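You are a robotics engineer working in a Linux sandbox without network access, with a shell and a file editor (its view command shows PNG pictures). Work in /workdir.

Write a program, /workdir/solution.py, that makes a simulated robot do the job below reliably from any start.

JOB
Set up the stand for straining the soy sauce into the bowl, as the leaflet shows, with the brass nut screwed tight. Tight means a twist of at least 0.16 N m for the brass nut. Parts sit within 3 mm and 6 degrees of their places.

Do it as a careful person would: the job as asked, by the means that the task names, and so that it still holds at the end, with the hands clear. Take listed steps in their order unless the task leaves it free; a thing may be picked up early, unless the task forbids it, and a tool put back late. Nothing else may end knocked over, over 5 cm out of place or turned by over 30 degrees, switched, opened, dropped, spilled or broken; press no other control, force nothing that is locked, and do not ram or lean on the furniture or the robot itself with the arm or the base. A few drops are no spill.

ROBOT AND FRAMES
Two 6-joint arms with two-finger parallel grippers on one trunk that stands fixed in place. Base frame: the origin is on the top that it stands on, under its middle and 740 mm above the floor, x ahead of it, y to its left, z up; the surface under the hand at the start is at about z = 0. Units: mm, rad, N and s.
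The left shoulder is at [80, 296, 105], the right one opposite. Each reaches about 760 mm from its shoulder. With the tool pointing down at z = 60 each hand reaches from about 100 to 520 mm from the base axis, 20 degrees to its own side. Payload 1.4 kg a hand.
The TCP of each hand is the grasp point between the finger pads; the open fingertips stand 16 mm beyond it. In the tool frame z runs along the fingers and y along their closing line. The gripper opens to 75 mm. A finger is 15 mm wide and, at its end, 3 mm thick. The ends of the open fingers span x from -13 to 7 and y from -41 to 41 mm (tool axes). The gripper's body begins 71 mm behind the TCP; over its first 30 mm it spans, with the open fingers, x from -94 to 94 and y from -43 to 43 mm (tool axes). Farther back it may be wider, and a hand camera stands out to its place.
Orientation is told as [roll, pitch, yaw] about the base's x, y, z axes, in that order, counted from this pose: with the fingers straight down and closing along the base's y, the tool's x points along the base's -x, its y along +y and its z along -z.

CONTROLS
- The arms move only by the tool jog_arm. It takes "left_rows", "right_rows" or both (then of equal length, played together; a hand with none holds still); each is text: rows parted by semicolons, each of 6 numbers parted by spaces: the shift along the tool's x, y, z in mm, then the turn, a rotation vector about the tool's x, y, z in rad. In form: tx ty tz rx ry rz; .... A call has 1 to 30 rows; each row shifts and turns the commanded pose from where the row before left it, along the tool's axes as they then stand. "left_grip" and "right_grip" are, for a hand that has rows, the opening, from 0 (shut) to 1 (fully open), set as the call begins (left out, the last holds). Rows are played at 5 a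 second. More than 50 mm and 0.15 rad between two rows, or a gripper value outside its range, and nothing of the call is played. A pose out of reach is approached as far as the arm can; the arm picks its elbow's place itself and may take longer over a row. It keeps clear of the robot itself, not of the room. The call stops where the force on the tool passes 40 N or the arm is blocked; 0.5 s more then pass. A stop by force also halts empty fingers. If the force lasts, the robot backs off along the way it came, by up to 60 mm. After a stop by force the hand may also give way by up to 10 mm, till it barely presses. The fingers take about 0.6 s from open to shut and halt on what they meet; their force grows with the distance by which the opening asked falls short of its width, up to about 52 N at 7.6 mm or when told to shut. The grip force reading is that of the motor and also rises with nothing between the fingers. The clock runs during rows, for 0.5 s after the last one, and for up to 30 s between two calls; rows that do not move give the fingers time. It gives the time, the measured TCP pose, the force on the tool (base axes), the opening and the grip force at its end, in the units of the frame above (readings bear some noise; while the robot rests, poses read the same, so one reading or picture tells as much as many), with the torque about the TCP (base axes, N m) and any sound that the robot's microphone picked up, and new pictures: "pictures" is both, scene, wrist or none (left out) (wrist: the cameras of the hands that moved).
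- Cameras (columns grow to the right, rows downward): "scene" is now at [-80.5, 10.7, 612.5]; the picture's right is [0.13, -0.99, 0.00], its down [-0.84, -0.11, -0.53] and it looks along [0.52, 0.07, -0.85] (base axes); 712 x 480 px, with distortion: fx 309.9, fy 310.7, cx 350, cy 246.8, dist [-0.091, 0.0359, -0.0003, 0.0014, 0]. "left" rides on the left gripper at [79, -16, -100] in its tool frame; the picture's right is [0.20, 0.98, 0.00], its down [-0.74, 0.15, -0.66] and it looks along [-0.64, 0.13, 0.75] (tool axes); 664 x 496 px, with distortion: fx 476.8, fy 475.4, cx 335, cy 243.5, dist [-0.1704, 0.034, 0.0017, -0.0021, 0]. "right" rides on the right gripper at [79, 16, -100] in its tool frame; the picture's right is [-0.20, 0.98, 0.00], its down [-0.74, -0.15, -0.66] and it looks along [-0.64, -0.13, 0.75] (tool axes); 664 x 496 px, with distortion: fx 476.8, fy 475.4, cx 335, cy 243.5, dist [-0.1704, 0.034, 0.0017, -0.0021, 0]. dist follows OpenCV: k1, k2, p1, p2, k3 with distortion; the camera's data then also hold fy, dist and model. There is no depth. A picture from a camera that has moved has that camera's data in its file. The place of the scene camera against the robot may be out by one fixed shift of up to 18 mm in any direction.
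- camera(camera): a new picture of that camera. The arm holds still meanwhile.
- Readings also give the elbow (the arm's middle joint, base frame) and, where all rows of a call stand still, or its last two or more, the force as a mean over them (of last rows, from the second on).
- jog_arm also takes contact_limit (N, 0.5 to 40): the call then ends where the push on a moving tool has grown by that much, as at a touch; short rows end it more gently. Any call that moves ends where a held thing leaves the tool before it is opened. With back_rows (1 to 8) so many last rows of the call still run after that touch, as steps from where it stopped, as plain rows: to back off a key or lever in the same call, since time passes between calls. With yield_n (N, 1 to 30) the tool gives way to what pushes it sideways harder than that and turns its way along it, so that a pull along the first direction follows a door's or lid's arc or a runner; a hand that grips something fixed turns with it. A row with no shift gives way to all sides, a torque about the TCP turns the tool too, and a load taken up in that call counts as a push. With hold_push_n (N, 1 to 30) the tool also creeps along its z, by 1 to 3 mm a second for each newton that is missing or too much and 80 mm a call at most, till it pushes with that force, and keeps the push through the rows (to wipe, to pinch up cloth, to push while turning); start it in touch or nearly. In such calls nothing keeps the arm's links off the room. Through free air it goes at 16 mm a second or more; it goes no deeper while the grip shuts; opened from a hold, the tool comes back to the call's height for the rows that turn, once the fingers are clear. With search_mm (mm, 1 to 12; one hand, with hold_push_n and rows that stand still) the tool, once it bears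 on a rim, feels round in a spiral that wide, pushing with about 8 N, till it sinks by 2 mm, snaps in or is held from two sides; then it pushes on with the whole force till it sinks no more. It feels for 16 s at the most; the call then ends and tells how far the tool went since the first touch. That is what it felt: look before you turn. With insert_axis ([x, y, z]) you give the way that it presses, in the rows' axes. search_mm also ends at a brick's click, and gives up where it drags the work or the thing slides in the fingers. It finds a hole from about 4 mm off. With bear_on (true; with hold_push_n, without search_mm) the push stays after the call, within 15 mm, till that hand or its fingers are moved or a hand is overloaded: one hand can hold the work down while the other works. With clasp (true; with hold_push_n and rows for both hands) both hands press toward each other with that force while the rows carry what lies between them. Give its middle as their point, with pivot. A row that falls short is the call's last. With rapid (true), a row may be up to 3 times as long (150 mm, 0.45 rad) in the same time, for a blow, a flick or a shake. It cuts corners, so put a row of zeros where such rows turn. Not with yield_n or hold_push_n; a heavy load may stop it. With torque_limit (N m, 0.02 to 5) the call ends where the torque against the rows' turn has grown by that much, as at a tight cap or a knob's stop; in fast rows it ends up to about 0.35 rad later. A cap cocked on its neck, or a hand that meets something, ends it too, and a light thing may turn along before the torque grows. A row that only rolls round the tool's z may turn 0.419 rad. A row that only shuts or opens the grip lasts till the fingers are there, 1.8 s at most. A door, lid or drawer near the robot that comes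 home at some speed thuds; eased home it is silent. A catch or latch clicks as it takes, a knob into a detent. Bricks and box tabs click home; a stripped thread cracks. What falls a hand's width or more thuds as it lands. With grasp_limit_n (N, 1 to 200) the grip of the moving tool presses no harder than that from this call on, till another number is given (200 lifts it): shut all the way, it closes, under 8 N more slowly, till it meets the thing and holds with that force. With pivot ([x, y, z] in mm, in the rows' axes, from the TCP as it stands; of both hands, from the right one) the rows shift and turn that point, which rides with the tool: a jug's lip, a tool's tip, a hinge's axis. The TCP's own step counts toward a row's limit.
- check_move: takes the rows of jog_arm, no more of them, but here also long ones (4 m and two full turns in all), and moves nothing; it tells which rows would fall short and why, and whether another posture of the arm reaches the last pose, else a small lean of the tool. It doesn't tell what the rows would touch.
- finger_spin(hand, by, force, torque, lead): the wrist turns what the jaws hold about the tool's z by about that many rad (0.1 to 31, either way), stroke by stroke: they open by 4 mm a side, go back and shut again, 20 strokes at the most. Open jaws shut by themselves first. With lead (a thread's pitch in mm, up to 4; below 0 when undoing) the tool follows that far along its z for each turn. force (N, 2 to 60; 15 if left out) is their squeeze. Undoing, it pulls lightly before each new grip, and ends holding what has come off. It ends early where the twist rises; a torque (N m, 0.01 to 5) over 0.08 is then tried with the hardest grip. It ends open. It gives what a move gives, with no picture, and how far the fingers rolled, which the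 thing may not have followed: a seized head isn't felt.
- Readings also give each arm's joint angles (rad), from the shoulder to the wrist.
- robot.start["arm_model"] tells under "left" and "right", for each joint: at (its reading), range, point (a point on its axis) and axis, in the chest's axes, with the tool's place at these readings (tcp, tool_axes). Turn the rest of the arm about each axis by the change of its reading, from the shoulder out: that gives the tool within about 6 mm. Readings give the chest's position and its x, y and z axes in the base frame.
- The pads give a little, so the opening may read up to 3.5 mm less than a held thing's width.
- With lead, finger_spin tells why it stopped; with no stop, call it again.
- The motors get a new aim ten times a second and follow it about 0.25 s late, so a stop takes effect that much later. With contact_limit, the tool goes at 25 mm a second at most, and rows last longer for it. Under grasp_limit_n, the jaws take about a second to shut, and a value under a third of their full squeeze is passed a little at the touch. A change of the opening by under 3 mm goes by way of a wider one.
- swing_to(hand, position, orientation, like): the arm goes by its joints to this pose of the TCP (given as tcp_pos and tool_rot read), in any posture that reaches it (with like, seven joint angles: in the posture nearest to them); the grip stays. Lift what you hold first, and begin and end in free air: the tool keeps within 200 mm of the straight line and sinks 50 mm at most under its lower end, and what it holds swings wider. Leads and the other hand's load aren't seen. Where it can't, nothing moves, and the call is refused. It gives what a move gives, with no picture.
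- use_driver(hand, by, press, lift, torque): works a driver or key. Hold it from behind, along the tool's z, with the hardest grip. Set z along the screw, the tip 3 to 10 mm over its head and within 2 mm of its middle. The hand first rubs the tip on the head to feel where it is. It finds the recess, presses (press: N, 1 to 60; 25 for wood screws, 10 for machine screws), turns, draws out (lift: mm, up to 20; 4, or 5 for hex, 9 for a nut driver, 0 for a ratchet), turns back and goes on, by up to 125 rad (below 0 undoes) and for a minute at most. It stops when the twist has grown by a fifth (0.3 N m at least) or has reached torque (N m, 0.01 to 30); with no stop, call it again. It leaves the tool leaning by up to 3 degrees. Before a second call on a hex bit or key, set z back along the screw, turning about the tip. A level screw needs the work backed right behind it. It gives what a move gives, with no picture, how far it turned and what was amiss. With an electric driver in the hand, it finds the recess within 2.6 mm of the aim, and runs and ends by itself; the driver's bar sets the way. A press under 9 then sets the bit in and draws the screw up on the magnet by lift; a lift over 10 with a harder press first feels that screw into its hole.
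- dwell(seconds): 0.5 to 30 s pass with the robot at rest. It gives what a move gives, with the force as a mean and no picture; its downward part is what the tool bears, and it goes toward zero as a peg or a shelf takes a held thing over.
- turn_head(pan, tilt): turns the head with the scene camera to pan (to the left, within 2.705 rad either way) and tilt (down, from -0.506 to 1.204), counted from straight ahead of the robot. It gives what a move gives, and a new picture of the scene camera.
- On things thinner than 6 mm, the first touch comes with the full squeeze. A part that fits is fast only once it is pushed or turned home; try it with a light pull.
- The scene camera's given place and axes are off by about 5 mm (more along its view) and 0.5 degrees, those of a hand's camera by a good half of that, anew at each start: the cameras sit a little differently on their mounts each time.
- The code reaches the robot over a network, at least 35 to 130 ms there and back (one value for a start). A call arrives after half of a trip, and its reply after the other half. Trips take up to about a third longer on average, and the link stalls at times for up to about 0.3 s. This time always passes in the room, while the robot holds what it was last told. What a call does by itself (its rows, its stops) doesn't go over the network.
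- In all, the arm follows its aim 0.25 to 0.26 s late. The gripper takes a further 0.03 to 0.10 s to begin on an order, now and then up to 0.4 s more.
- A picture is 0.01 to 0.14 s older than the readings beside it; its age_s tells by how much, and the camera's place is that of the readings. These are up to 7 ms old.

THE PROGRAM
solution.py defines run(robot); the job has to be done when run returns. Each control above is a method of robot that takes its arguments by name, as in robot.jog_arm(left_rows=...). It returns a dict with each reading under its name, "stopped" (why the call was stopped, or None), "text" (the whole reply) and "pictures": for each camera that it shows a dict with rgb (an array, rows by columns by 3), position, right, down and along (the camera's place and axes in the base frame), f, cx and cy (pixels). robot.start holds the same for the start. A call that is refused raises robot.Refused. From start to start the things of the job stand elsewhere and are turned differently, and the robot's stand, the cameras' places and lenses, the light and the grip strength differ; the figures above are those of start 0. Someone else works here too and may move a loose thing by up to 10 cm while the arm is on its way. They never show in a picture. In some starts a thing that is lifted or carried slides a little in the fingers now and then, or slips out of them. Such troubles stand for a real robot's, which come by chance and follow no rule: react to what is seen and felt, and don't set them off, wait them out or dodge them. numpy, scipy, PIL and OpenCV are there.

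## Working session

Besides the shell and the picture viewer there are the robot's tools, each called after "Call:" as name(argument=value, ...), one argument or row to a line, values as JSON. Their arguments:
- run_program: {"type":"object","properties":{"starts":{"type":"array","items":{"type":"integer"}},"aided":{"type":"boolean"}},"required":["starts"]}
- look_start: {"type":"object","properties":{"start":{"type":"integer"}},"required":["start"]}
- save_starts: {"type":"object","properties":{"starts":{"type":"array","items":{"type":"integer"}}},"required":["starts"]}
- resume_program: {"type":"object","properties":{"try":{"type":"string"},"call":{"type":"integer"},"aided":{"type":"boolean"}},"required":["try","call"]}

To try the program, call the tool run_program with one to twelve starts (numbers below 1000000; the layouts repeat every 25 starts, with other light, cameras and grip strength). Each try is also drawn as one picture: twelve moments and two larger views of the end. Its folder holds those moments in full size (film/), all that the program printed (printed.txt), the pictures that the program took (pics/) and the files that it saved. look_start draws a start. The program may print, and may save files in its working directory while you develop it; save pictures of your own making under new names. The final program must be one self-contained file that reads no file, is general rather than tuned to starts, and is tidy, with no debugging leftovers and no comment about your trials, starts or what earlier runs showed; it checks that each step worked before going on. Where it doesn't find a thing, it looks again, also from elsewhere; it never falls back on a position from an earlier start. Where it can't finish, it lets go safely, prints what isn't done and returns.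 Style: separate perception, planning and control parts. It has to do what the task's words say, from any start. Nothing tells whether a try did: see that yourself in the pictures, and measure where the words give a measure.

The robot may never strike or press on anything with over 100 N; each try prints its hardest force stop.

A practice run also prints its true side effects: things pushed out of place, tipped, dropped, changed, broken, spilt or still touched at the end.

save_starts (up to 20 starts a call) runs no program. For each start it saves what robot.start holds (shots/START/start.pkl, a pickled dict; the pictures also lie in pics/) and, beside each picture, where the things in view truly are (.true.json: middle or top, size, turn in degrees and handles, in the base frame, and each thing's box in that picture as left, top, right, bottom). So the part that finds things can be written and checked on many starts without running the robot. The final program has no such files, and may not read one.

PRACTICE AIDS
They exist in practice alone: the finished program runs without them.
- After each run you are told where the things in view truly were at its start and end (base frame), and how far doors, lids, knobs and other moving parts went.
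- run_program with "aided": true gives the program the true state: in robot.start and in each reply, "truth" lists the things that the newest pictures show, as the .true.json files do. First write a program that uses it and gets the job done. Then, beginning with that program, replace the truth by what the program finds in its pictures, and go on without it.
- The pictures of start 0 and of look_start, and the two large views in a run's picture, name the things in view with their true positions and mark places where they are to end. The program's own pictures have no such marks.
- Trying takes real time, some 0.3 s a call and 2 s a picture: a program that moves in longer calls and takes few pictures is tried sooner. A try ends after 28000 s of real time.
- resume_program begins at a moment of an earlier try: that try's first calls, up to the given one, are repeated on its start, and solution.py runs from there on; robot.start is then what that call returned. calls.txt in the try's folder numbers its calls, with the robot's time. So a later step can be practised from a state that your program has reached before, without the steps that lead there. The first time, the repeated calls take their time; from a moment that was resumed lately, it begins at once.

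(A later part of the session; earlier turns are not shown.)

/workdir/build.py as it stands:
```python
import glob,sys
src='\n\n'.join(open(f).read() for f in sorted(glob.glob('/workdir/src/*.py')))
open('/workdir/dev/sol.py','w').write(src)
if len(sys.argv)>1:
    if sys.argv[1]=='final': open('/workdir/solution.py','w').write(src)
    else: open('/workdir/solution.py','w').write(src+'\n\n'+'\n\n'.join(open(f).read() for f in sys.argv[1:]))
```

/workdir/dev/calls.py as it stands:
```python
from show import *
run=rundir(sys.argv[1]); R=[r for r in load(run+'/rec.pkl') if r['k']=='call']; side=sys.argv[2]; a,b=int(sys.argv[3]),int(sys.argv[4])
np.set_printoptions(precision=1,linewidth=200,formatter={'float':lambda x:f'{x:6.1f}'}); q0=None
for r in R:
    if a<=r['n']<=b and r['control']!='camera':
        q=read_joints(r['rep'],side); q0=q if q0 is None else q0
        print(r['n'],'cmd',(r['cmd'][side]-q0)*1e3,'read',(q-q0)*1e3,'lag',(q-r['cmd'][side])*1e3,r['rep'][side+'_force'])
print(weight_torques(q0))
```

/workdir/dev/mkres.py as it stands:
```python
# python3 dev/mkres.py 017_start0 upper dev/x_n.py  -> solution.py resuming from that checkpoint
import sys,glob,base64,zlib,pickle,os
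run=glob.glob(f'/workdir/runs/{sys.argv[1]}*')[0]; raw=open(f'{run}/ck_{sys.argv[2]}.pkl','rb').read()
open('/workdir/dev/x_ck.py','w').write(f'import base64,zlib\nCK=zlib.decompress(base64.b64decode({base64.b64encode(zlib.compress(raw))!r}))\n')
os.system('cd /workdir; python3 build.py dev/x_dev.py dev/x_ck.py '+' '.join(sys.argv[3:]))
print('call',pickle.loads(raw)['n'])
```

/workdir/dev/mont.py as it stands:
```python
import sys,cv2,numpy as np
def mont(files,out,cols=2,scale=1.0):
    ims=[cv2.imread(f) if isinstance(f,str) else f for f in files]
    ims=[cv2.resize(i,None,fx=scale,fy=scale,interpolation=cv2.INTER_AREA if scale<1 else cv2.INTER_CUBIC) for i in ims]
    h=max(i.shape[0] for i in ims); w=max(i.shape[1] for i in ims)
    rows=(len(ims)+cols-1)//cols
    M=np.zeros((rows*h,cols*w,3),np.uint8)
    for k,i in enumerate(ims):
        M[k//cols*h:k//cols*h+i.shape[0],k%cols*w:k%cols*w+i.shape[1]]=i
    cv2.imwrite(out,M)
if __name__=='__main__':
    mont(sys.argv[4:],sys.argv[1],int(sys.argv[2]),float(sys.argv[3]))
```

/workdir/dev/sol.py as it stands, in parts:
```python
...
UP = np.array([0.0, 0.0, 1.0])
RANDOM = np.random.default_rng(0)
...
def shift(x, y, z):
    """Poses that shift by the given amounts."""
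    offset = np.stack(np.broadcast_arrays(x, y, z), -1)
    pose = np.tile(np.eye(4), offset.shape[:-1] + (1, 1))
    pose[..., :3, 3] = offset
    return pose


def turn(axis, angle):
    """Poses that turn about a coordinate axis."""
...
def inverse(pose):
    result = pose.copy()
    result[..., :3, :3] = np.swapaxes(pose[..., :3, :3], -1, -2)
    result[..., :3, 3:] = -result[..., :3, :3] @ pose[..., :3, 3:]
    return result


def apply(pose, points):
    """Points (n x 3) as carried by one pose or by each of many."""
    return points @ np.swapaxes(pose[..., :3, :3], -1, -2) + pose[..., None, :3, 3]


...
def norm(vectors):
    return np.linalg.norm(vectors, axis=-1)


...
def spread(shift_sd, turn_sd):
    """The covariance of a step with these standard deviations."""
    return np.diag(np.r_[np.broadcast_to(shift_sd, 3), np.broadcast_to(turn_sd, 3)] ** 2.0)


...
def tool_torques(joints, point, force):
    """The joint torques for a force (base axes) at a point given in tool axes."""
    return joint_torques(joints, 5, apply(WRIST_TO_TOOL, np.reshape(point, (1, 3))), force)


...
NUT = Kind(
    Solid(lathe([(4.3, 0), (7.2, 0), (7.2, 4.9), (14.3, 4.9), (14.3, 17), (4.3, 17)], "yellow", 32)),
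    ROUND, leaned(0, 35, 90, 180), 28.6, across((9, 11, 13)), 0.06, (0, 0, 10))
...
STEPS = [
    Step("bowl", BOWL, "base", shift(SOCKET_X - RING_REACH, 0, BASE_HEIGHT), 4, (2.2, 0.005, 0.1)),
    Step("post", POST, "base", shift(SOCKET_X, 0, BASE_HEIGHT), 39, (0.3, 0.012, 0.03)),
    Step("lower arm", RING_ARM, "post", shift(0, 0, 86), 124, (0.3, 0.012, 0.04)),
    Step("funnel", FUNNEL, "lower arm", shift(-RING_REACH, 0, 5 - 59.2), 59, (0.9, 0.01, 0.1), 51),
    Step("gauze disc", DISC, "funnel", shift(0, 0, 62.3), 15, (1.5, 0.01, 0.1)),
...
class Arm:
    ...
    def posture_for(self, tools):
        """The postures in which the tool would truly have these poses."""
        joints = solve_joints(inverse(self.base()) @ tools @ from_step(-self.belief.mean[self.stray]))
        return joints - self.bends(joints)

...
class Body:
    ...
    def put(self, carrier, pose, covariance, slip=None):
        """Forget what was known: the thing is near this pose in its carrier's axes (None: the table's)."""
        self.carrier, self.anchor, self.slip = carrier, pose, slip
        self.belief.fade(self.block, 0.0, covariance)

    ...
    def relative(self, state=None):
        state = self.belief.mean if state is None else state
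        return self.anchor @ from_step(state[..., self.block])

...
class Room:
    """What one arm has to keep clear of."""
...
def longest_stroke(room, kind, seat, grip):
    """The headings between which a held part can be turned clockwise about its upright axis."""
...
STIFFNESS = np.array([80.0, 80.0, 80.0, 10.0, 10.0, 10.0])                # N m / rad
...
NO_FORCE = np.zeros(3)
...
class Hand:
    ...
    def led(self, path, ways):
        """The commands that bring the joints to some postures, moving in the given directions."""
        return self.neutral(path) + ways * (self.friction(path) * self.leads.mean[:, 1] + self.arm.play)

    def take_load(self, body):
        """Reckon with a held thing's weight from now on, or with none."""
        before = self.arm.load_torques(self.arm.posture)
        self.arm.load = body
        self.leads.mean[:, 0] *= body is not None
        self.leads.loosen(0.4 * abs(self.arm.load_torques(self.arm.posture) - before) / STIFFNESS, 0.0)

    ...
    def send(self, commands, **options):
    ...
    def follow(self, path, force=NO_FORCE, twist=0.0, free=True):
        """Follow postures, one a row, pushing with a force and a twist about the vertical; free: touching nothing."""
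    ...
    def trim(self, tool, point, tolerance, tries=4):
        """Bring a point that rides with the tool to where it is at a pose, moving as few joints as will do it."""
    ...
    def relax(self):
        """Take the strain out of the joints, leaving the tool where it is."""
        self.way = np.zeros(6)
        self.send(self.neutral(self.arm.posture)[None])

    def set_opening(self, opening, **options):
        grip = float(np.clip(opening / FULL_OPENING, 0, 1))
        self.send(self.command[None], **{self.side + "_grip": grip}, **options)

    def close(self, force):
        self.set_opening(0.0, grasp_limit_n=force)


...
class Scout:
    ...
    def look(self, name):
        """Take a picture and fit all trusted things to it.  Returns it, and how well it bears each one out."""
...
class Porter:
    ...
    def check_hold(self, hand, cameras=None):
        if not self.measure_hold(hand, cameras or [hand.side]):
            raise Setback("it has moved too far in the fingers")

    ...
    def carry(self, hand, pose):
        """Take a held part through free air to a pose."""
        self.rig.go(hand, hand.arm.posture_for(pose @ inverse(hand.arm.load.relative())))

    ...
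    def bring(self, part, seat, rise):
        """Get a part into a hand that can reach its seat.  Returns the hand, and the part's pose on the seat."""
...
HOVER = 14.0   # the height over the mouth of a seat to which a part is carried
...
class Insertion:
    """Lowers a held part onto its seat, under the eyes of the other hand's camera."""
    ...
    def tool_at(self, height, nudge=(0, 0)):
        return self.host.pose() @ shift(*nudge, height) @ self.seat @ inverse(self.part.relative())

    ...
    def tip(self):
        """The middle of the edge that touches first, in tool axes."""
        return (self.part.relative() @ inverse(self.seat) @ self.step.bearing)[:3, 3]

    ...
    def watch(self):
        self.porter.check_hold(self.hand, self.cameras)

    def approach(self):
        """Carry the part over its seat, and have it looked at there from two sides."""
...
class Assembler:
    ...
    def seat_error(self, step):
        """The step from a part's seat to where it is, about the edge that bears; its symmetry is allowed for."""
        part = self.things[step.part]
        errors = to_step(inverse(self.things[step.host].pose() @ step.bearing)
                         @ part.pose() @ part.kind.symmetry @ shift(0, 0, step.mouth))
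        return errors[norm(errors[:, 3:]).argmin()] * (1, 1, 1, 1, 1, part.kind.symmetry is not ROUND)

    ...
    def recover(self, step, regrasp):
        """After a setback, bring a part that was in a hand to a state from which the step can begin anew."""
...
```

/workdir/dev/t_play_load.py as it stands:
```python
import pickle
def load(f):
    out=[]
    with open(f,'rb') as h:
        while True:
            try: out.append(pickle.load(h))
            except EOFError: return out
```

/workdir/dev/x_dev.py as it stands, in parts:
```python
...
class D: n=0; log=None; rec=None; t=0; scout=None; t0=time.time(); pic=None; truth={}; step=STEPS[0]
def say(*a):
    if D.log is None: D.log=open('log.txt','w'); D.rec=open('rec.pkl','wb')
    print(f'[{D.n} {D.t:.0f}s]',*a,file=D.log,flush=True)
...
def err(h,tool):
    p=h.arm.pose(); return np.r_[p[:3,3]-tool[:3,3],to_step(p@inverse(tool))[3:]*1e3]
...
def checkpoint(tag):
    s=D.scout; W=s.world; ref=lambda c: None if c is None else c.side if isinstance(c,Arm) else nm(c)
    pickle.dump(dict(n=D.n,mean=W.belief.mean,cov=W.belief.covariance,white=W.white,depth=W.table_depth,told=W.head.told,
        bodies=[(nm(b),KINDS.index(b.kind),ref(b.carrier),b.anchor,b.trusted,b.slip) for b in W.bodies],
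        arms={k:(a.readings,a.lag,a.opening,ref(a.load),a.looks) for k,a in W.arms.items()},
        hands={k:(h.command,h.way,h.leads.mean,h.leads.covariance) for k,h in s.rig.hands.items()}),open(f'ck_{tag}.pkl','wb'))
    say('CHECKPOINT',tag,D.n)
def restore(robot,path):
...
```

```bash
cd /workdir; cut -c1-250 runs/019_start0/log.txt | grep -v "  reg" | sed -n 1,140p
```

```text
[0 0s] start
[409 0s] restored
[410 701s] travel right 2 [0.0, -0.6, 1.45, 0.7, 0.0, 0.0] short [-0.8 -1.6 -2.6  1.3 -3.5  4.7]
[411 702s] opening left 46.6 -> 46.6 0.0
[412 705s] travel left 3 [-0.61, -0.48, 2.53, 1.14, 0.82, -1.58] short [  0.9  -8.5   8.7 -10.3  -0.4   8.2]
[414 708s] glide left [ 13.1  17.2 -20.9] err [  0.7  -0.8   0.7  -2.6 -11.3   1.7] F [1.1, -4.8, 1.4] 46.6
[414 708s] trim 0 err [ 0.7 -0.8  0.7] [ -2.6 -11.3   1.7] bias [ 2.5 -6.3  4.4 -2.8 -3.4  8.9] f [1.7, 0.86, 0.95, 1.2, 1.16, 1.02]
[416 710s] glide left [  7.1  12.9 -13.8] err [-0.6  0.2 -0.4  2.8 -0.5  1.7] F [1.0, -3.8, 2.0] 46.6
[416 710s] trim 0 err [-0.6  0.2 -0.4] [ 2.8 -0.5  1.7] bias [ 3.7 -8.2  4.1 -2.9 -4.9 10.5] f [1.72, 0.83, 0.94, 1.2, 1.2, 1.05]
[417 710s] trim 0 err [-0.2 -0.2 -0.8] [-0.5  2.6  2.9] bias [ 3.7 -8.2  4.1 -2.9 -4.9 10.5] f [1.72, 0.83, 0.94, 1.2, 1.2, 1.05]
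[418 712s] opening left 0.0 -> 28.1 25.8
[419 714s] glide left [ 0.  0. 30.] err [-1.2  1.5 -1.   2.1  7.   2.4] F [0.6, -0.2, -3.6] 28.1
[420 714s] hold nut True tcp [-2.4 -4.4 19.5] z [0.37, 0.64, -0.67] | off [-192.5  255.1 -174.3] [19.3 -3.4] yaw -95
[421 717s] travel left 3 [-0.36, -0.54, 2.59, 0.89, 0.79, -1.23] short [ -4.8   0.6   0.8  10.3   1.4 -11.1]
[422 717s] hold nut True tcp [-1.8 -3.6 19.4] z [0.37, 0.64, -0.67] | off [-192.   254.7 -174.1] [17.3 -3.2] yaw -87
[423 720s] travel left 3 [-0.36, -0.54, 2.59, 0.89, 0.79, -1.23] short [ 3.7  1.4 -4.3  6.7 -0.  -7. ]
[424 720s] hold nut True tcp [-1.6 -3.4 19.4] z [0.38, 0.64, -0.67] | off [-193.6  253.8 -175. ] [20.9 -5.5] yaw -89
[425 723s] travel left 3 [-0.36, -0.54, 2.59, 0.89, 0.79, -1.23] short [10.5  0.9  0.6 -0.7 -3.4  5.4]
[426 723s] hold nut True tcp [-1.5 -3.2 19.4] z [0.38, 0.64, -0.67] | off [-193.3  252.7 -173.9] [15.  -4.7] yaw -84
[427 730s] travel left 3 [-0.53, 0.16, 1.25, 0.95, -0.01, -0.03] short [-8.3  9.5 -1.4 -3.2 10.9 -9.6]
[428 730s] hold nut True tcp [-1.5 -3.2 19.4] z [0.38, 0.63, -0.68] | off [ 0.2  3.8 44.2] [-5.1  8.2] yaw -1574
[428 730s] stroke 5.497787143782138 3.9269908169872414
[429 734s] travel left 3 [-0.71, 0.39, 0.93, 1.31, 0.64, -0.79] short [ -1.6  -6.1  20.9 -11.5  -0.9  -5.1]
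[430 734s] hold nut True tcp [-1.5 -3.2 19.5] z [0.38, 0.63, -0.68] | off [ 1.3 -0.3 32.4] [-0.9 -2.2] yaw -789
[431 736s] opening right 75.0 -> 75.0 0.0
[432 740s] travel right 2 [1.42, -0.43, 2.5, -0.23, -1.14, -1.56] short [ -1.4   3.1   4.7 -13.6   3.6  -9.3]
[432 740s] aim right [430.2  70.4 230.8] dir [0.58, 0.81, -0.1] range 352
[433 740s] hold nut True tcp [-1.7 -3.5 19.6] z [0.38, 0.63, -0.68] | off [ 1.6 -0.2 32.5] [-5.3 -3.7] yaw -785
[434 744s] travel right 2 [0.44, -0.75, 2.69, -0.29, 0.35, -1.85] short [-3.6 -5.4  1.7 12.6 13.2  1.6]
[434 744s] aim right [430.2  70.4 230.8] dir [0.11, 0.99, -0.1] range 353
[435 744s] SLIP spacer
[435 744s] hold nut True tcp [-1.7 -3.6 19.5] z [0.38, 0.63, -0.68] | off [ 1.8 -0.6 32.6] [-6.2 -3.8] yaw -786
[435 744s] LINEUP (0, 0)
[436 747s] glide left [ -1.5   0.7 -10.6] err [ 1.  -2.3 -0.8 -6.6 -5.5  0.8] F [5.6, -5.9, 5.0] 28.1
[439 750s] trim 3 err [-0.8 -0.5  0.5] [ 2.8 -2.6  3.3] bias [-0.1 -5.9 11.8 -5.5 -1.5  2.3] f [1.71, 0.95, 0.85, 0.98, 1.19, 1.03]
[441 750s] hold nut True tcp [-1.4 -3.4 19.5] z [0.38, 0.63, -0.68] | off [-1.1 -0.1 22.9] [-0.  -5.8] yaw -783
[445 756s] trim 4 err [-1.5  0.1 -0.2] [ 4.7 -7.3  5.8] bias [-0.1 -0.7 -0.  -1.4 -2.7  2.3] f [1.71, 0.97, 0.82, 0.9, 1.23, 1.03]
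[447 756s] RELOCATE nut False [-0.  0.  0.  0.  0.  0.]
[447 756s] hold nut True tcp [-1.2 -3.2 19.5] z [0.38, 0.63, -0.68] | off [-1.3  0.1 19.8] [-5.6 -5.9] yaw -783
[451 762s] trim 4 err [-1.6 -0.2 -1. ] [ 9.5 -0.1  2.5] bias [-0.1 -4.1  4.9 -5.7 -3.4  3.8] f [1.71, 0.97, 0.82, 0.93, 1.21, 1.07]
[452 764s] glide left [  1.7   0.3 -10.4] err [  1.9  -0.4   8.7 -14.7 -22.3   1. ] F [4.3, -5.6, 5.0] 28.1
[454 764s] SLIP post
[454 764s] SLIP nut
[454 764s] hold nut True tcp [-2.6 -5.6 19.4] z [0.37, 0.62, -0.69] | off [ 2.8  0.3 16.8] [-50.3   7.1] yaw -790
[456 772s] WIGGLE 0.8 [-1.4 -1.9 -0.1  9.7 45.3  0.7]
[457 772s] SLIP post
[458 772s] hold nut True tcp [-2.4 -5.6 19.8] z [0.39, 0.62, -0.68] | off [ 2.8  0.6 16.3] [29.4  5.3] yaw -765
[460 780s] WIGGLE 2.5 [ -3.   -1.   -0.3   2.1 -36.1 -19. ]
[461 780s] SLIP post
[462 780s] RELOCATE nut False [0. 0. 0. 0. 0. 0.]
[462 780s] hold nut True tcp [-1.6 -4.5 19.6] z [0.39, 0.63, -0.68] | off [-1.5 -3.1 16.6] [-8.  -5.2] yaw -793
[463 784s] glide left [ 1.7  3.1 -8.6] err [  1.8  -1.6   8.7 -20.9 -26.4  -0. ] F [4.1, -5.3, 5.4] 28.1
[463 784s] ENTER False
[463 784s] H 16.746468218555368
[464 786s] sweep 4.97 err [-0.3  0.5 -1.   0.4 -0.1 -0.7] F [4.4, -4.5, 4.8] M [0.02, 0.11, 0.08] 28.1
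[465 788s] sweep 4.45 err [ 1.2  0.6 -1.2 -2.8  1.4  4.6] F [-5.6, 2.0, -5.1] M [-0.05, -0.07, 0.09] 28.1
[466 790s] sweep 3.93 err [ 3.  -0.4 -1.  -3.1 -9.8  8.5] F [-7.7, 0.8, -5.6] M [0.02, -0.11, 0.05] 28.1
[468 790s] hold nut True tcp [-1.4 -4.1 19.5] z [0.39, 0.63, -0.68] | off [ 4.6  0.9 16.1] [-7.8 11.3] yaw -2347
[468 790s] H 16.1283280974669
[468 790s] CHECKPOINT nut1 468
[470 794s] opening left 42 -> 41.7 0.0
[471 798s] SOUND heard: thud
[471 798s] sweep 5.5 err [ 2.  -2.3 -0.3 -1.5 -5.2 -3.5] F [-4.1, 7.0, -6.0] M [-0.05, -0.04, -0.06] 41.7
[473 798s] NUT [  4.6   0.9  16.1 -11.3  -7.8   0. ]
[477 805s] trim 4 err [-1.9  0.1 -0.5] [ 4.1  8.7 -6.4] bias [ 0.9 -4.5  4.4 -1.7 -2.6  0.4] f [1.71, 1.04, 0.96, 1.13, 1.22, 1.15]
[478 808s] opening left 0.0 -> 0.0 0.1
[479 810s] sweep 4.97 err [-0.5  1.6 -3.3  6.2  9.6  7.5] F [4.9, -4.7, 4.6] M [0.05, 0.06, 0.06] 0.0
[480 812s] sweep 4.45 err [ 0.3  2.9 -3.6  6.8  8.4 13.8] F [-6.0, 1.3, -4.8] M [-0.01, -0.07, 0.08] 0.0
[481 814s] sweep 3.93 err [ 1.7  2.  -3.3  3.4  9.4  9.8] F [-7.8, 1.4, -6.1] M [0.01, -0.04, 0.08] 0.0
[483 816s] opening left 42 -> 41.8 0.0
[484 820s] sweep 5.5 err [ 0.7 -1.6 -0.2  3.5 -2.2 -5.6] F [-3.6, 6.6, -6.3] M [-0.05, -0.05, -0.09] 41.8
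[486 820s] NUT [  4.6   0.9  16.1 -11.3  -7.8   0. ]
[490 827s] trim 4 err [ 1.1 -0.4 -1. ] [ 9.9 -2.8  4.7] bias [ 2.1 -2.9  4.6  4.8 -5.4  1.2] f [1.71, 1.02, 0.99, 1.07, 1.12, 1.08]
[491 830s] opening left 0.0 -> 0.0 0.0
[492 832s] sweep 4.97 err [-1.   6.1 -6.3 16.2 22.  15.9] F [3.5, -4.2, 5.0] M [0.06, 0.1, 0.07] 0.0
[493 834s] sweep 4.45 err [ 1.3  5.7 -6.  23.2 13.3 18.6] F [-5.8, 1.7, -4.8] M [-0.02, -0.09, 0.08] 0.0
[494 836s] sweep 3.93 err [ 1.6  2.5 -3.4  6.9 10.4 14.6] F [-7.8, -0.3, -6.2] M [0.01, -0.06, 0.07] 0.0
[496 838s] opening left 42 -> 42.3 0.0
[497 842s] sweep 5.5 err [ 1.3 -1.6  0.8  1.5 -4.2 -4.4] F [-5.3, 6.3, -6.3] M [-0.04, -0.02, -0.08] 42.3
[499 842s] NUT [  4.6   0.9  16.1 -11.3  -7.8   0. ]
[500 846s] trim 1 err [-0.5  0.3 -0.6] [-4.3  8.3  9.5] bias [ 1.3 -4.   5.9 -5.6 -2.4  2.8] f [1.71, 1.0, 0.96, 1.05, 1.14, 1.07]
[501 849s] opening left 0.0 -> 0.0 40.4
[502 851s] sweep 4.97 err [-0.1  4.9 -5.3 17.6  8.7 12.7] F [4.3, -3.9, 4.4] M [0.07, 0.08, 0.07] 0.0
[503 853s] sweep 4.45 err [ 1.7  4.5 -5.1 15.9  3.4 22.3] F [-5.1, 1.8, -5.4] M [-0.02, -0.07, 0.08] 0.0
[504 855s] sweep 3.93 err [ 1.8  0.9 -3.3  7.   3.6 13.5] F [-8.2, 0.2, -5.6] M [0.01, -0.09, 0.09] 0.0
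[506 857s] opening left 42 -> 42.3 0.1
[507 861s] sweep 5.5 err [ 1.5 -1.7  0.3  4.  -6.7 -1.1] F [-4.2, 6.0, -5.5] M [-0.12, -0.06, -0.08] 42.3
[509 861s] NUT [  4.6   0.9  16.1 -11.3  -7.8   0. ]
[510 865s] trim 1 err [-0.5  0.2  0.3] [0.9 4.4 4.1] bias [ 2.7 -5.1  5.3 -2.9 -5.1  0. ] f [1.71, 0.99, 0.94, 1.04, 1.1, 1.07]
[511 868s] opening left 0.0 -> 0.0 40.0
[512 870s] sweep 4.97 err [ 0.1  2.2 -3.2  4.  10.4 10.3] F [5.0, -4.6, 4.6] M [0.07, 0.13, 0.06] 0.0
[513 872s] sweep 4.45 err [ 0.6  3.  -3.7  3.  12.  15.3] F [-6.4, 0.9, -4.0] M [-0.02, -0.05, 0.08] 0.0
[514 874s] sweep 3.93 err [ 1.8  3.  -2.6  1.8  9.1 20.1] F [-8.8, 0.2, -5.8] M [0.02, -0.08, 0.06] 0.0
[516 876s] opening left 42 -> 41.8 0.1
[517 880s] sweep 5.5 err [ 2.6 -1.8  0.9  1.  -3.6 -5.1] F [-3.4, 5.0, -4.6] M [-0.08, -0.01, -0.07] 41.8
[519 880s] NUT [  4.6   0.9  16.1 -11.3  -7.8   0. ]
[520 884s] trim 1 err [ 0.3  0.5 -0.6] [5.9 2.2 5.5] bias [ -0.4 -11.1  15.5   1.1   0.3  -3.8] f [1.71, 1.07, 1.02, 1.04, 1.1, 1.08]
[521 887s] opening left 0.0 -> 0.2 0.0
[522 889s] sweep 4.97 err [-2.2  6.4 -6.5 19.1 20.9 20.3] F [3.4, -4.0, 5.9] M [0.05, 0.08, 0.04] 0.2
[523 891s] sweep 4.45 err [ 1.   6.7 -7.1 21.9 20.1 29.3] F [-6.4, 2.8, -6.0] M [-0.04, -0.09, 0.09] 0.2
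[524 893s] sweep 3.93 err [ 1.3  2.  -3.5 10.9  9.4 15.2] F [-7.3, 0.4, -5.8] M [0.02, -0.07, 0.09] 0.2
[526 895s] opening left 42 -> 42.0 0.1
[527 899s] sweep 5.5 err [ 2.2 -1.8  0.1  1.3 -1.6 -5.2] F [-4.2, 5.9, -5.4] M [-0.07, -0.02, -0.06] 42.0
[529 899s] NUT [  4.6   0.9  16.1 -11.3  -7.8   0. ]
[533 906s] trim 4 err [ 2.  -1.8  2.7] [ -6.4 -10.9   3.2] bias [-0.3 -4.3  5.1 -2.7 -3.2  3.1] f [1.71, 0.99, 0.89, 1.29, 1.13, 1.08]
[534 910s] opening left 0.0 -> 0.3 0.2
[535 912s] sweep 4.97 err [ 0.  -0.  -3.1  6.4  8.8  3.9] F [4.3, -5.0, 4.9] M [0.03, 0.11, 0.09] 0.3
[536 914s] sweep 4.45 err [-0.8  2.6 -3.6  7.5  9.   6.1] F [-6.8, 1.8, -4.4] M [0.0, -0.1, 0.09] 0.3
[537 916s] sweep 3.93 err [ 0.5  1.3 -3.3  7.5 12.9  7.9] F [-7.1, 0.1, -6.0] M [0.06, -0.05, 0.09] 0.3
[539 918s] opening left 42 -> 42.1 0.1
[540 922s] sweep 5.5 err [ 0.3 -1.3 -0.7  8.1 -2.4 -4. ] F [-4.0, 7.2, -5.7] M [-0.1, 0.01, -0.1] 42.1
[542 922s] NUT [  4.6   0.9  16.1 -11.3  -7.8   0. ]
[544 927s] trim 2 err [ 0.  -0.8 -0.1] [ 6.2 -2.5  1.2] bias [ 3.4 -4.6  3.9  2.  -4.7  0.6] f [1.7, 1.01, 0.95, 1.28, 1.08, 1.05]
[545 930s] opening left 0.0 -> 0.8 0.1
[546 932s] sweep 4.97 err [ 0.6  2.  -3.6  3.   9.1  8. ] F [4.8, -3.8, 4.4] M [0.08, 0.1, 0.05] 0.8
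[547 934s] sweep 4.45 err [-0.1  3.3 -3.4  8.3 17.1 11.3] F [-6.0, 2.4, -4.9] M [-0.02, -0.13, 0.05] 0.8
[548 936s] sweep 3.93 err [ 1.4  2.9 -3.4  3.7 14.9 14.5] F [-8.0, 0.3, -6.1] M [0.01, -0.06, 0.07] 0.8
[550 938s] opening left 42 -> 41.6 0.1
[551 942s] sweep 5.5 err [ 1.2 -1.3 -0.4  3.8 -2.  -5.3] F [-3.5, 6.5, -6.1] M [-0.07, -0.02, -0.09] 41.6
[553 942s] NUT [  4.6   0.9  16.1 -11.3  -7.8   0. ]
[556 948s] trim 3 err [-0.3 -0.9  0.2] [-1.8 -2.3 -3.8] bias [ 1.  -1.7 -0.4 -0.6 -2.7 -0.6] f [1.7, 0.96, 0.9, 1.39, 1.1, 1.12]
[557 952s] opening left 0.0 -> 0.2 0.1
[558 954s] sweep 4.97 err [ 0.8  0.6 -2.4 -0.1  4.2  5.6] F [3.6, -3.9, 3.5] M [0.03, 0.09, 0.1] 0.2
[559 956s] sweep 4.45 err [ 0.9  3.1 -3.3 11.4 10.  12.5] F [-6.7, 1.8, -4.8] M [-0.05, -0.09, 0.08] 0.2
[560 958s] sweep 3.93 err [ 0.8  2.2 -3.4  8.  12.1 13.6] F [-8.1, 0.2, -6.5] M [0.01, -0.06, 0.07] 0.2
```

```bash
cd /workdir; cat runs/019_start0/printed.txt | head -30; ls shots/0/pics; python3 -c "
import json
j=json.load(open('shots/0/pics/000_scene.true.json'))
print(json.dumps(j)[:3000])"; cat dev/tru.py | head -60
```

```text
end 560 calls 958s real 477s
000_left.json
000_left.png
000_left.true.json
000_right.json
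000_right.png
000_right.true.json
000_scene.json
000_scene.png
000_scene.true.json
{"time_s": 0.0, "things": [{"name": "catch bowl", "centre": [133.0, -111.0, 21.0], "size": [96.0, 95.0, 42.0], "yaw": -105.0, "tilt": 0, "foot_top_z": [0.0, 42.0], "box": [400, 298, 452, 349]}, {"name": "square post", "centre": [450.0, 235.0, 113.0], "size": [22.0, 22.0, 210.0], "yaw": -90.0, "tilt": 0, "foot_top_z": [8.0, 218.0], "box": [276, 142, 295, 186]}, {"name": "ring arm", "centre": [359.0, 466.0, 29.0], "size": [66.0, 151.0, 44.0], "yaw": 22.0, "tilt": 5, "foot_top_z": [0.0, 58.0], "box": [199, 191, 225, 214]}, {"name": "steel funnel", "centre": [465.0, -66.0, 47.0], "size": [58.0, 58.0, 78.0], "yaw": 143.0, "tilt": 0, "foot_top_z": [8.0, 86.0], "box": [400, 167, 425, 200]}, {"name": "gauze disc", "centre": [451.0, -296.0, 24.0], "size": [50.0, 50.0, 31.0], "yaw": 18.0, "tilt": 0, "foot_top_z": [8.0, 39.0], "box": [489, 203, 510, 221]}, {"name": "red spacer", "centre": [496.0, 170.0, 10.0], "size": [24.0, 24.0, 20.0], "yaw": -70.0, "tilt": 0, "foot_top_z": [0.0, 20.0], "box": [314, 172, 325, 185]}, {"name": "ring arm", "centre": [363.0, 315.0, 30.0], "size": [66.0, 151.0, 44.0], "yaw": -90.0, "tilt": 0, "foot_top_z": [8.0, 52.0], "box": [232, 177, 266, 237]}, {"name": "strainer cup", "centre": [280.0, -116.0, 30.0], "size": [115.0, 58.0, 45.0], "yaw": 90.0, "tilt": 0, "foot_top_z": [8.0, 53.0], "box": [404, 243, 459, 274]}, {"name": "seed basket", "centre": [240.0, -355.0, 17.0], "size": [50.0, 50.0, 34.0], "yaw": -18.0, "tilt": 0, "foot_top_z": [0.0, 34.0], "box": [524, 277, 556, 305]}, {"name": "brass nut", "centre": [240.0, 325.0, 17.0], "size": [30.0, 30.0, 17.0], "yaw": 39.0, "tilt": 0, "foot_top_z": [8.0, 25.0], "box": [222, 245, 237, 258]}, {"name": "teal t-shirt", "centre":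 [437.0, -435.0, 41.0], "corners": [[346.0, -431.0, 11.0], [364.0, -531.0, 21.0], [551.0, -416.0, 10.0], [519.0, -353.0, 19.0]], "top_z": 133.0, "box": [528, 178, 592, 248]}, {"name": "blue board", "centre": [365.0, -180.0, 16.0], "size": [260.0, 260.0, 32.0], "yaw": -90.0, "tilt": 0, "foot_top_z": [0.0, 32.0], "box": [395, 189, 516, 295]}, {"name": "green board", "centre": [365.0, 320.0, 17.0], "size": [260.0, 260.0, 34.0], "yaw": -90.0, "tilt": 0, "foot_top_z": [0.0, 34.0], "box": [199, 170, 313, 264]}, {"name": "washing tub", "centre": [445.0, -440.0, 35.0], "size": [240.0, 190.0, 70.0], "yaw": 0.0, "tilt": 0, "foot_top_z": [0.0, 70.0], "box": [513, 170, 596, 265]}, {"name": "slate base", "centre": [360.0, 70.0, 30.0], "size": [150.0, 210.0, 59.0], "yaw": -90.0, "tilt": 0, "foot_top_z": [0.0, 59.0], "box": [309, 183, 384, 268]}, {"name": "blue straining cloth", "centre": [591.0, 332.0, 15.0], "corners": [[500.0, 358.0, 1.0], [595.0, 197.0, 7.0], [679.0, 207.0, 14.0], [647.0, 407.0, 5.0]], "top_z": 56.0, "box": [238, 132, 321, 174]}]}
from sol import *
import pickle,glob,json,time
from mont import mont
np.set_printoptions(precision=2,suppress=True,linewidth=170)
KN={'catch bowl':BOWL,'square post':POST,'ring arm':RING_ARM,'steel funnel':FUNNEL,'gauze disc':DISC,'red spacer':SPACER,'strainer cup':CUP,'seed basket':BASKET,'brass nut':NUT,'blue board':BLUE_BOARD,'green board':GREEN_BOARD,'slate base':BASE,'washing tub':TUB,'straining stand leaflet':LEAFLET}
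def survey_log(s): return pickle.load(open(glob.glob(f'/workdir/runs/01[12]_start{s}/log.pkl')[0],'rb'))
def truth(L):
    out={}
    for e in L:
        for t in e['rep'].get('truth',[]):
            if t['name'] in KN: out[(t['name'],round(t['centre'][0]/30) if t['name']=='ring arm' else 0,round(t['centre'][1]/30) if t['name']=='ring arm' else 0)]=t
    return list(out.values())
def tpose(t):
    k=KN[t['name']]; yaw=np.radians(t['yaw']+(0 if k in(CUP,TUB) else 90))
    return shift(*t['centre'])@turn(Z,yaw)@shift(*-(k.solid.middle if k not in (TUB,LEAFLET) else np.array([0,0,t['centre'][2]])))
STARTS=[s for s in range(25) if s!=17]
def overlay(view,cam,items,scale=1,col=(255,0,255),im=None):
    if im is None: im=cv2.resize(view.rgb[...,::-1],None,fx=scale,fy=scale,interpolation=cv2.INTER_CUBIC)
    C=inverse(cam)
    for i,(s,M) in enumerate(items):
        P=s.outline(C@M,3/view.focal[0]/scale**.5)[0]; Xc=apply(C@M,P); Xc=Xc[view.shows(Xc)]
        for s2,M2 in items: Xc=Xc[~s2.hides(C@M2,Xc)]
        for u in (view.project(Xc)+.5)*scale-.5: cv2.circle(im,(int(u[0]*16),int(u[1]*16)),9,col,-1,cv2.LINE_AA,4)
    return im
```

```bash
cd /workdir/dev; python3 build.py 2>/dev/null; cd /workdir; python3 build.py; cd dev; python3 show.py 019_start0 446 447 461 462 raw zoom; python3 calls.py 019_start0 left 435 466
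```

```text
436 cmd [  -7.8  -34.3   20.6  -25.6   -7.2   -8.3] read [   0.0    0.0    0.0    0.0    0.0    0.0] lag [   7.8   34.3  -20.6   25.6    7.2    8.3] [5.6, -5.9, 5.0]
437 cmd [  -7.8  -34.3  -14.8   21.3   30.5   -8.3] read [  -0.1   -3.7   -8.2   16.4   16.0   -1.4] lag [   7.6   30.6    6.6   -4.8  -14.5    6.9] [-0.4, 2.5, -4.7]
438 cmd [  -7.8    9.5  -14.8   21.3   -2.7   -8.3] read [  -2.0    1.3  -12.7   21.7    9.3   -1.7] lag [   5.8   -8.2    2.1    0.4   12.0    6.6] [-4.3, 5.5, -5.6]
439 cmd [  -7.8   14.6  -23.3   21.3   33.4   -8.3] read [  -1.4    3.1  -12.8   19.9    9.6   -1.2] lag [   6.4  -11.5   10.5   -1.4  -23.7    7.1] [-5.3, 5.6, -6.2]
442 cmd [  -7.8   14.6   24.4  -23.0   34.0   -8.3] read [  -2.2    2.8   10.0   -3.0   11.2   -1.7] lag [   5.6  -11.8  -14.4   20.0  -22.9    6.6] [-0.2, 0.1, 1.8]
443 cmd [  -7.8  -36.4   32.2  -23.0   38.3   -8.3] read [  -1.2   -0.9   14.1   -6.3   18.2   -1.6] lag [   6.6   35.5  -18.1   16.7  -20.1    6.7] [5.3, -4.7, 4.0]
444 cmd [  -7.8  -40.4   35.7  -23.0    2.4   -8.3] read [  -1.5  -16.2   31.2   -8.6   14.3   -3.5] lag [   6.2   24.2   -4.5   14.4   11.9    4.8] [5.5, -6.1, 4.4]
445 cmd [  -7.8    4.6    4.3  -23.0    2.4   -8.3] read [  -2.6  -13.1   28.3  -10.2   11.9   -3.4] lag [   5.2  -17.6   24.0   12.8    9.6    5.0] [-4.3, 5.8, -5.4]
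448 cmd [  -7.8    6.7    3.4  -23.0   38.4   -8.3] read [  -2.8   -2.9   17.4  -11.8   15.9   -3.5] lag [   5.0   -9.6   14.1   11.2  -22.4    4.9] [-4.0, 4.1, -4.5]
449 cmd [  -7.8  -38.8   37.7  -23.0   40.3   -8.3] read [  -2.3   -6.3   20.7  -13.6   24.9   -4.7] lag [   5.5   32.5  -17.0    9.4  -15.4    3.6] [3.7, -3.3, 1.8]
450 cmd [  -7.8  -38.8   37.7    2.6    3.8   -8.3] read [  -2.1   -6.6   21.0   -3.1   13.9   -4.6] lag [   5.7   32.2  -16.7   -5.8   10.1    3.7] [4.4, -4.0, 3.2]
451 cmd [  -7.8  -38.8   37.7  -34.3    3.8   16.5] read [  -2.4   -5.6   19.2   -1.5   10.5   -1.7] lag [   5.4   33.2  -18.6   32.8    6.8  -18.3] [2.8, -1.1, 0.7]
452 cmd [  17.7  -61.6  114.1  -95.8  -11.7   19.5] read [   9.7  -36.3   82.4  -70.7    2.0    5.1] lag [  -8.0   25.3  -31.7   25.1   13.7  -14.3] [4.3, -5.6, 5.0]
455 cmd [   0.7   32.5  -25.8   37.0   -5.9  -22.2] read [   8.1   17.0  -17.0   20.2  -17.1   -1.4] lag [   7.5  -15.6    8.9  -16.8  -11.3   20.8] [-4.1, 6.5, -7.0]
456 cmd [  10.5    6.9  -17.2    7.3  -14.3    3.7] read [   9.6   20.3  -22.6   26.9  -17.1   -8.7] lag [  -0.9   13.5   -5.4   19.6   -2.8  -12.4] [1.9, -2.0, 2.0]
459 cmd [ -15.6  -11.4   76.8  -28.7    1.7    3.9] read [  -5.4  -32.7   74.9  -59.2   -1.6   21.1] lag [  10.2  -21.3   -1.9  -30.5   -3.3   17.3] [-4.1, 6.6, -2.8]
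460 cmd [  -2.5  -42.7   74.1  -72.5    2.2   26.2] read [  -3.2  -33.4   73.8  -54.9    0.3   14.5] lag [  -0.7    9.3   -0.2   17.6   -1.9  -11.7] [-2.5, 2.1, -3.5]
463 cmd [  19.8  -76.7  137.8 -118.5  -21.8    0.8] read [  10.1  -56.5  115.2 -102.5   -9.0   10.2] lag [  -9.7   20.2  -22.6   16.0   12.8    9.4] [4.1, -5.3, 5.4]
464 cmd [ 131.7 -252.3  388.6 -395.8 -445.7  563.7] read [ 123.0 -234.4  373.9 -381.8 -429.4  548.2] lag [  -8.6   17.9  -14.7   14.0   16.3  -15.5] [4.4, -4.5, 4.8]
465 cmd [ 275.0 -205.5  344.4 -338.8 -934.3 1023.6] read [ 268.4 -222.3  359.5 -369.3 -919.5 1003.4] lag [  -6.6  -16.8   15.2  -30.5   14.8  -20.2] [-5.6, 2.0, -5.1]
466 cmd [ 382.1   20.6    5.0   30.6 -1338.1 1578.8] read [ 373.5   -3.9   31.6  -12.9 -1317.5 1553.4] lag [  -8.6  -24.4   26.6  -43.5   20.6  -25.4] [-7.7, 0.8, -5.6]
[   0.0    8.1    5.1    0.9   -0.3   -0.0]
```

View /workdir/view/m1.png

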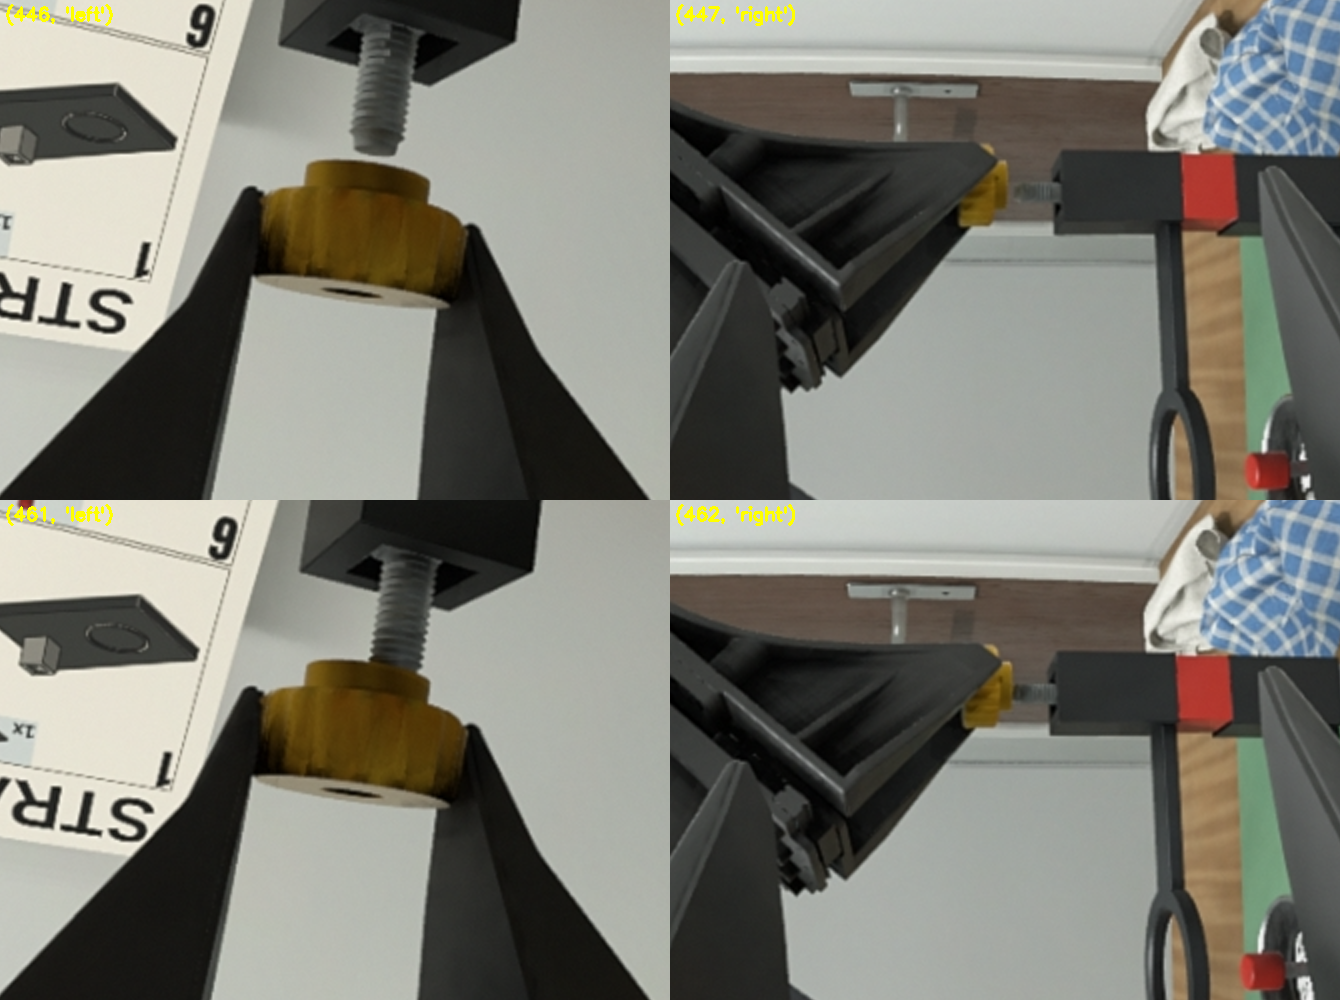

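```bash
cd /workdir; cat > dev/x_n.py <<'EOF'
def swoop(hand,tool,corr,lift=10.,rows=4,force=NO_FORCE,least=.02):
    arm=hand.arm
    target,raised=arm.posture_for(np.array([tool,shift(0,0,lift)@tool]))+corr
    back=raised-target; minor=abs(back)<least
    start=np.where(minor,target+least*np.where(back<-.003,-1,1),raised); mid=np.where(minor,target,raised)
    path=np.array([start,start,(start+mid)/2,mid,*np.linspace(mid,target,rows+1)[1:],target])
    ways=np.tile(np.sign(target-start),(len(path),1)); ways[:2]*=-1
    ways[2:4,~minor]*=-1
    hand.way=ways[-1]
    cmds=hand.led(path,ways); cmds[-1]+=tool_torques(target,np.zeros(3),force)/STIFFNESS
    hand.send(cmds)
    return target-corr-arm.posture
def RUN(robot):
    A=restore(robot,CK); step=D.step=STEPS[7]; W=A.world; nut,post=A.things['nut'],A.things['post']
    for attempt in range(4):
        try:
            A.recover(step,False)
            hand,pose=A.porter.bring(nut,post.pose()@step.seat,step.travel+HOVER)
            A.porter.carry(hand,shift(0,0,40)@pose); A.porter.check_hold(hand)
            break
        except Setback: pass
    ins=Insertion(A.porter,hand,step,pose); grip=inverse(nut.relative())
    first,last=longest_stroke(Room(W,hand.arm,[nut],alone=True),NUT,post.pose()@step.seat,grip); say('stroke',first,last)
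    ins.seat=step.seat@turn(Z,first)
    tool=lambda h,a,back=0: post.pose()@shift(0,0,h)@step.seat@turn(Z,a)@grip@shift(0,0,-back)
    ins.ahead=lambda:[tool(8,a) for a in np.linspace(first,last,4)]
    ins.approach()
    def tiperr(T): return (apply(hand.arm.pose(),ins.tip[None])-apply(T,ins.tip[None]))[0]
    T=ins.tool_at(26)
    for lift,rows in ((10,4),(10,2),(6,3),(16,5)):
        for k in range(7):
            c=RANDOM.normal(size=6)*.002*(k>3)
            s=swoop(hand,T,c,lift,rows); say('SW',lift,rows,'short',(s+c)*1e3,'c',c*1e3,'tip',tiperr(T))
    ins.watch()
    corr=np.zeros(6)
    for k in range(4):
        T=ins.tool_at(20); s=swoop(hand,T,corr); corr+=s*(1,.7,.5,.5)[k]; say('ILC',s*1e3,tiperr(T))
        if k%2: ins.watch()
    for k in range(6):
        T=ins.tool_at(14.5); s=swoop(hand,T,corr); say('PECK',s*1e3,tiperr(T)); ins.watch(); e=A.seat_error(step); say('H',e[:3])
        if norm(e[:2])<1.1: break
        T=ins.tool_at(19); s=swoop(hand,T,corr); corr+=s*.6; say('ILC',s*1e3,tiperr(T)); ins.watch()
    for push in (1,2.5):
        hand.send(np.tile(hand.command+tool_torques(hand.arm.posture,ins.tip,-push*UP)/STIFFNESS*(1 if push==1 else .6),(3,1))); ins.watch(); say('PUSH',push,A.seat_error(step)[:3])
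    grip=inverse(nut.relative()); h=ins.height
    def sweep(h,a,b,force=NO_FORCE,n=3,free=False):
        cs=np.linspace(a,b,n+1)
        for u,v in zip(cs,cs[1:]):
            angles=np.linspace(u,v,2+int(abs(u-v)/0.09))[1:]; path=hand.arm.posture_for(np.array([tool(h,x) for x in [*angles,angles[-1]]]))
            hand.follow(path,force,free=free); r=A.rig.reply
            say('sweep',round(v,2),'err',err(hand,tool(h,v)),'F',r[hand.side+'_force'],'M',r[hand.side+'_moment'],hand.arm.opening)
    sweep(h,first,last,-1.5*UP); ins.watch(); e=A.seat_error(step); say('H',e[:3]); h=ins.height
    checkpoint('nut1')
    if norm(e[:2])>1.5: return
    for k in range(10):
        p=nut.pose(); hand.take_load(None); nut.put(post,inverse(post.pose())@p,spread(1.5,.05)); hand.relax(); hand.set_opening(42)
        sweep(h,last,first,n=1,free=True)
        for s in ins.cameras: A.scout.look(s)
        e=A.seat_error(step); say('NUT',e*[1,1,1,1e3,1e3,1e3]); h=e[2]
        hand.trim(tool(h,first),np.zeros(3),1.5,2); hand.close(15)
        if hand.arm.opening<10: return
        sweep(h,first,last,-1.0*UP,n=2)
    checkpoint('nut2')
EOF
python3 dev/mkres.py 017_start0 upper dev/x_n.py
```

```text
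call 409
```

Call:
resume_program(
  try="017_start0",
  call=409,
)

```text
start 0: the program ran to its end; ended at 842 s after 76 calls; force stops 0; side effects: st nut is still touched; picture: runs/020_start0/film.png
truly, at the start (base frame, mm): catch bowl middle [133.0, -111.0, 21.0], turned -105.0 degrees; square post middle [450.0, 235.0, 113.0], turned -90.0 degrees; ring arm middle [359.0, 466.0, 29.0], turned 22.0 degrees; steel funnel middle [465.0, -66.0, 47.0], turned 143.0 degrees; gauze disc middle [451.0, -296.0, 24.0], turned 18.0 degrees; red spacer middle [496.0, 170.0, 10.0], turned -70.0 degrees; ring arm middle [363.0, 315.0, 30.0], turned -90.0 degrees; strainer cup middle [280.0, -116.0, 30.0], turned 90.0 degrees; seed basket middle [240.0, -355.0, 17.0], turned -18.0 degrees; brass nut middle [240.0, 325.0, 17.0], turned 39.0 degrees; teal t-shirt middle [437.0, -435.0, 41.0]; blue board middle [365.0, -180.0, 16.0], turned -90.0 degrees; green board middle [365.0, 320.0, 17.0], turned -90.0 degrees; washing tub middle [445.0, -440.0, 35.0], turned 0.0 degrees; slate base middle [360.0, 70.0, 30.0], turned -90.0 degrees; blue straining cloth middle [591.0, 332.0, 15.0]
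truly, at the end (base frame, mm): catch bowl middle [325.0, 70.0, 41.0], turned -74.0 degrees; square post middle [430.0, 71.0, 125.0], turned -90.0 degrees; ring arm middle [367.0, 72.0, 191.0], turned -90.0 degrees; steel funnel middle [326.0, 71.0, 90.0], turned 141.0 degrees; gauze disc middle [326.0, 71.0, 129.0], turned 83.0 degrees; red spacer middle [430.0, 71.0, 160.0], turned 0.0 degrees; ring arm middle [367.0, 71.0, 127.0], turned -90.0 degrees; strainer cup middle [280.0, -116.0, 30.0], turned 90.0 degrees; seed basket middle [240.0, -355.0, 17.0], turned -18.0 degrees; brass nut middle [429.0, 72.0, 230.0], turned -98.0 degrees; slate base middle [360.0, 70.0, 30.0], turned -90.0 degrees; blue board middle [365.0, -180.0, 16.0], turned -90.0 degrees; straining stand leaflet middle [620.0, -120.0, 133.0], turned -90.0 degrees; green board middle [365.0, 320.0, 17.0], turned -90.0 degrees; teal t-shirt middle [437.0, -435.0, 41.0]; blue straining cloth middle [591.0, 332.0, 15.0]
end 485 calls 840s real 277s
```

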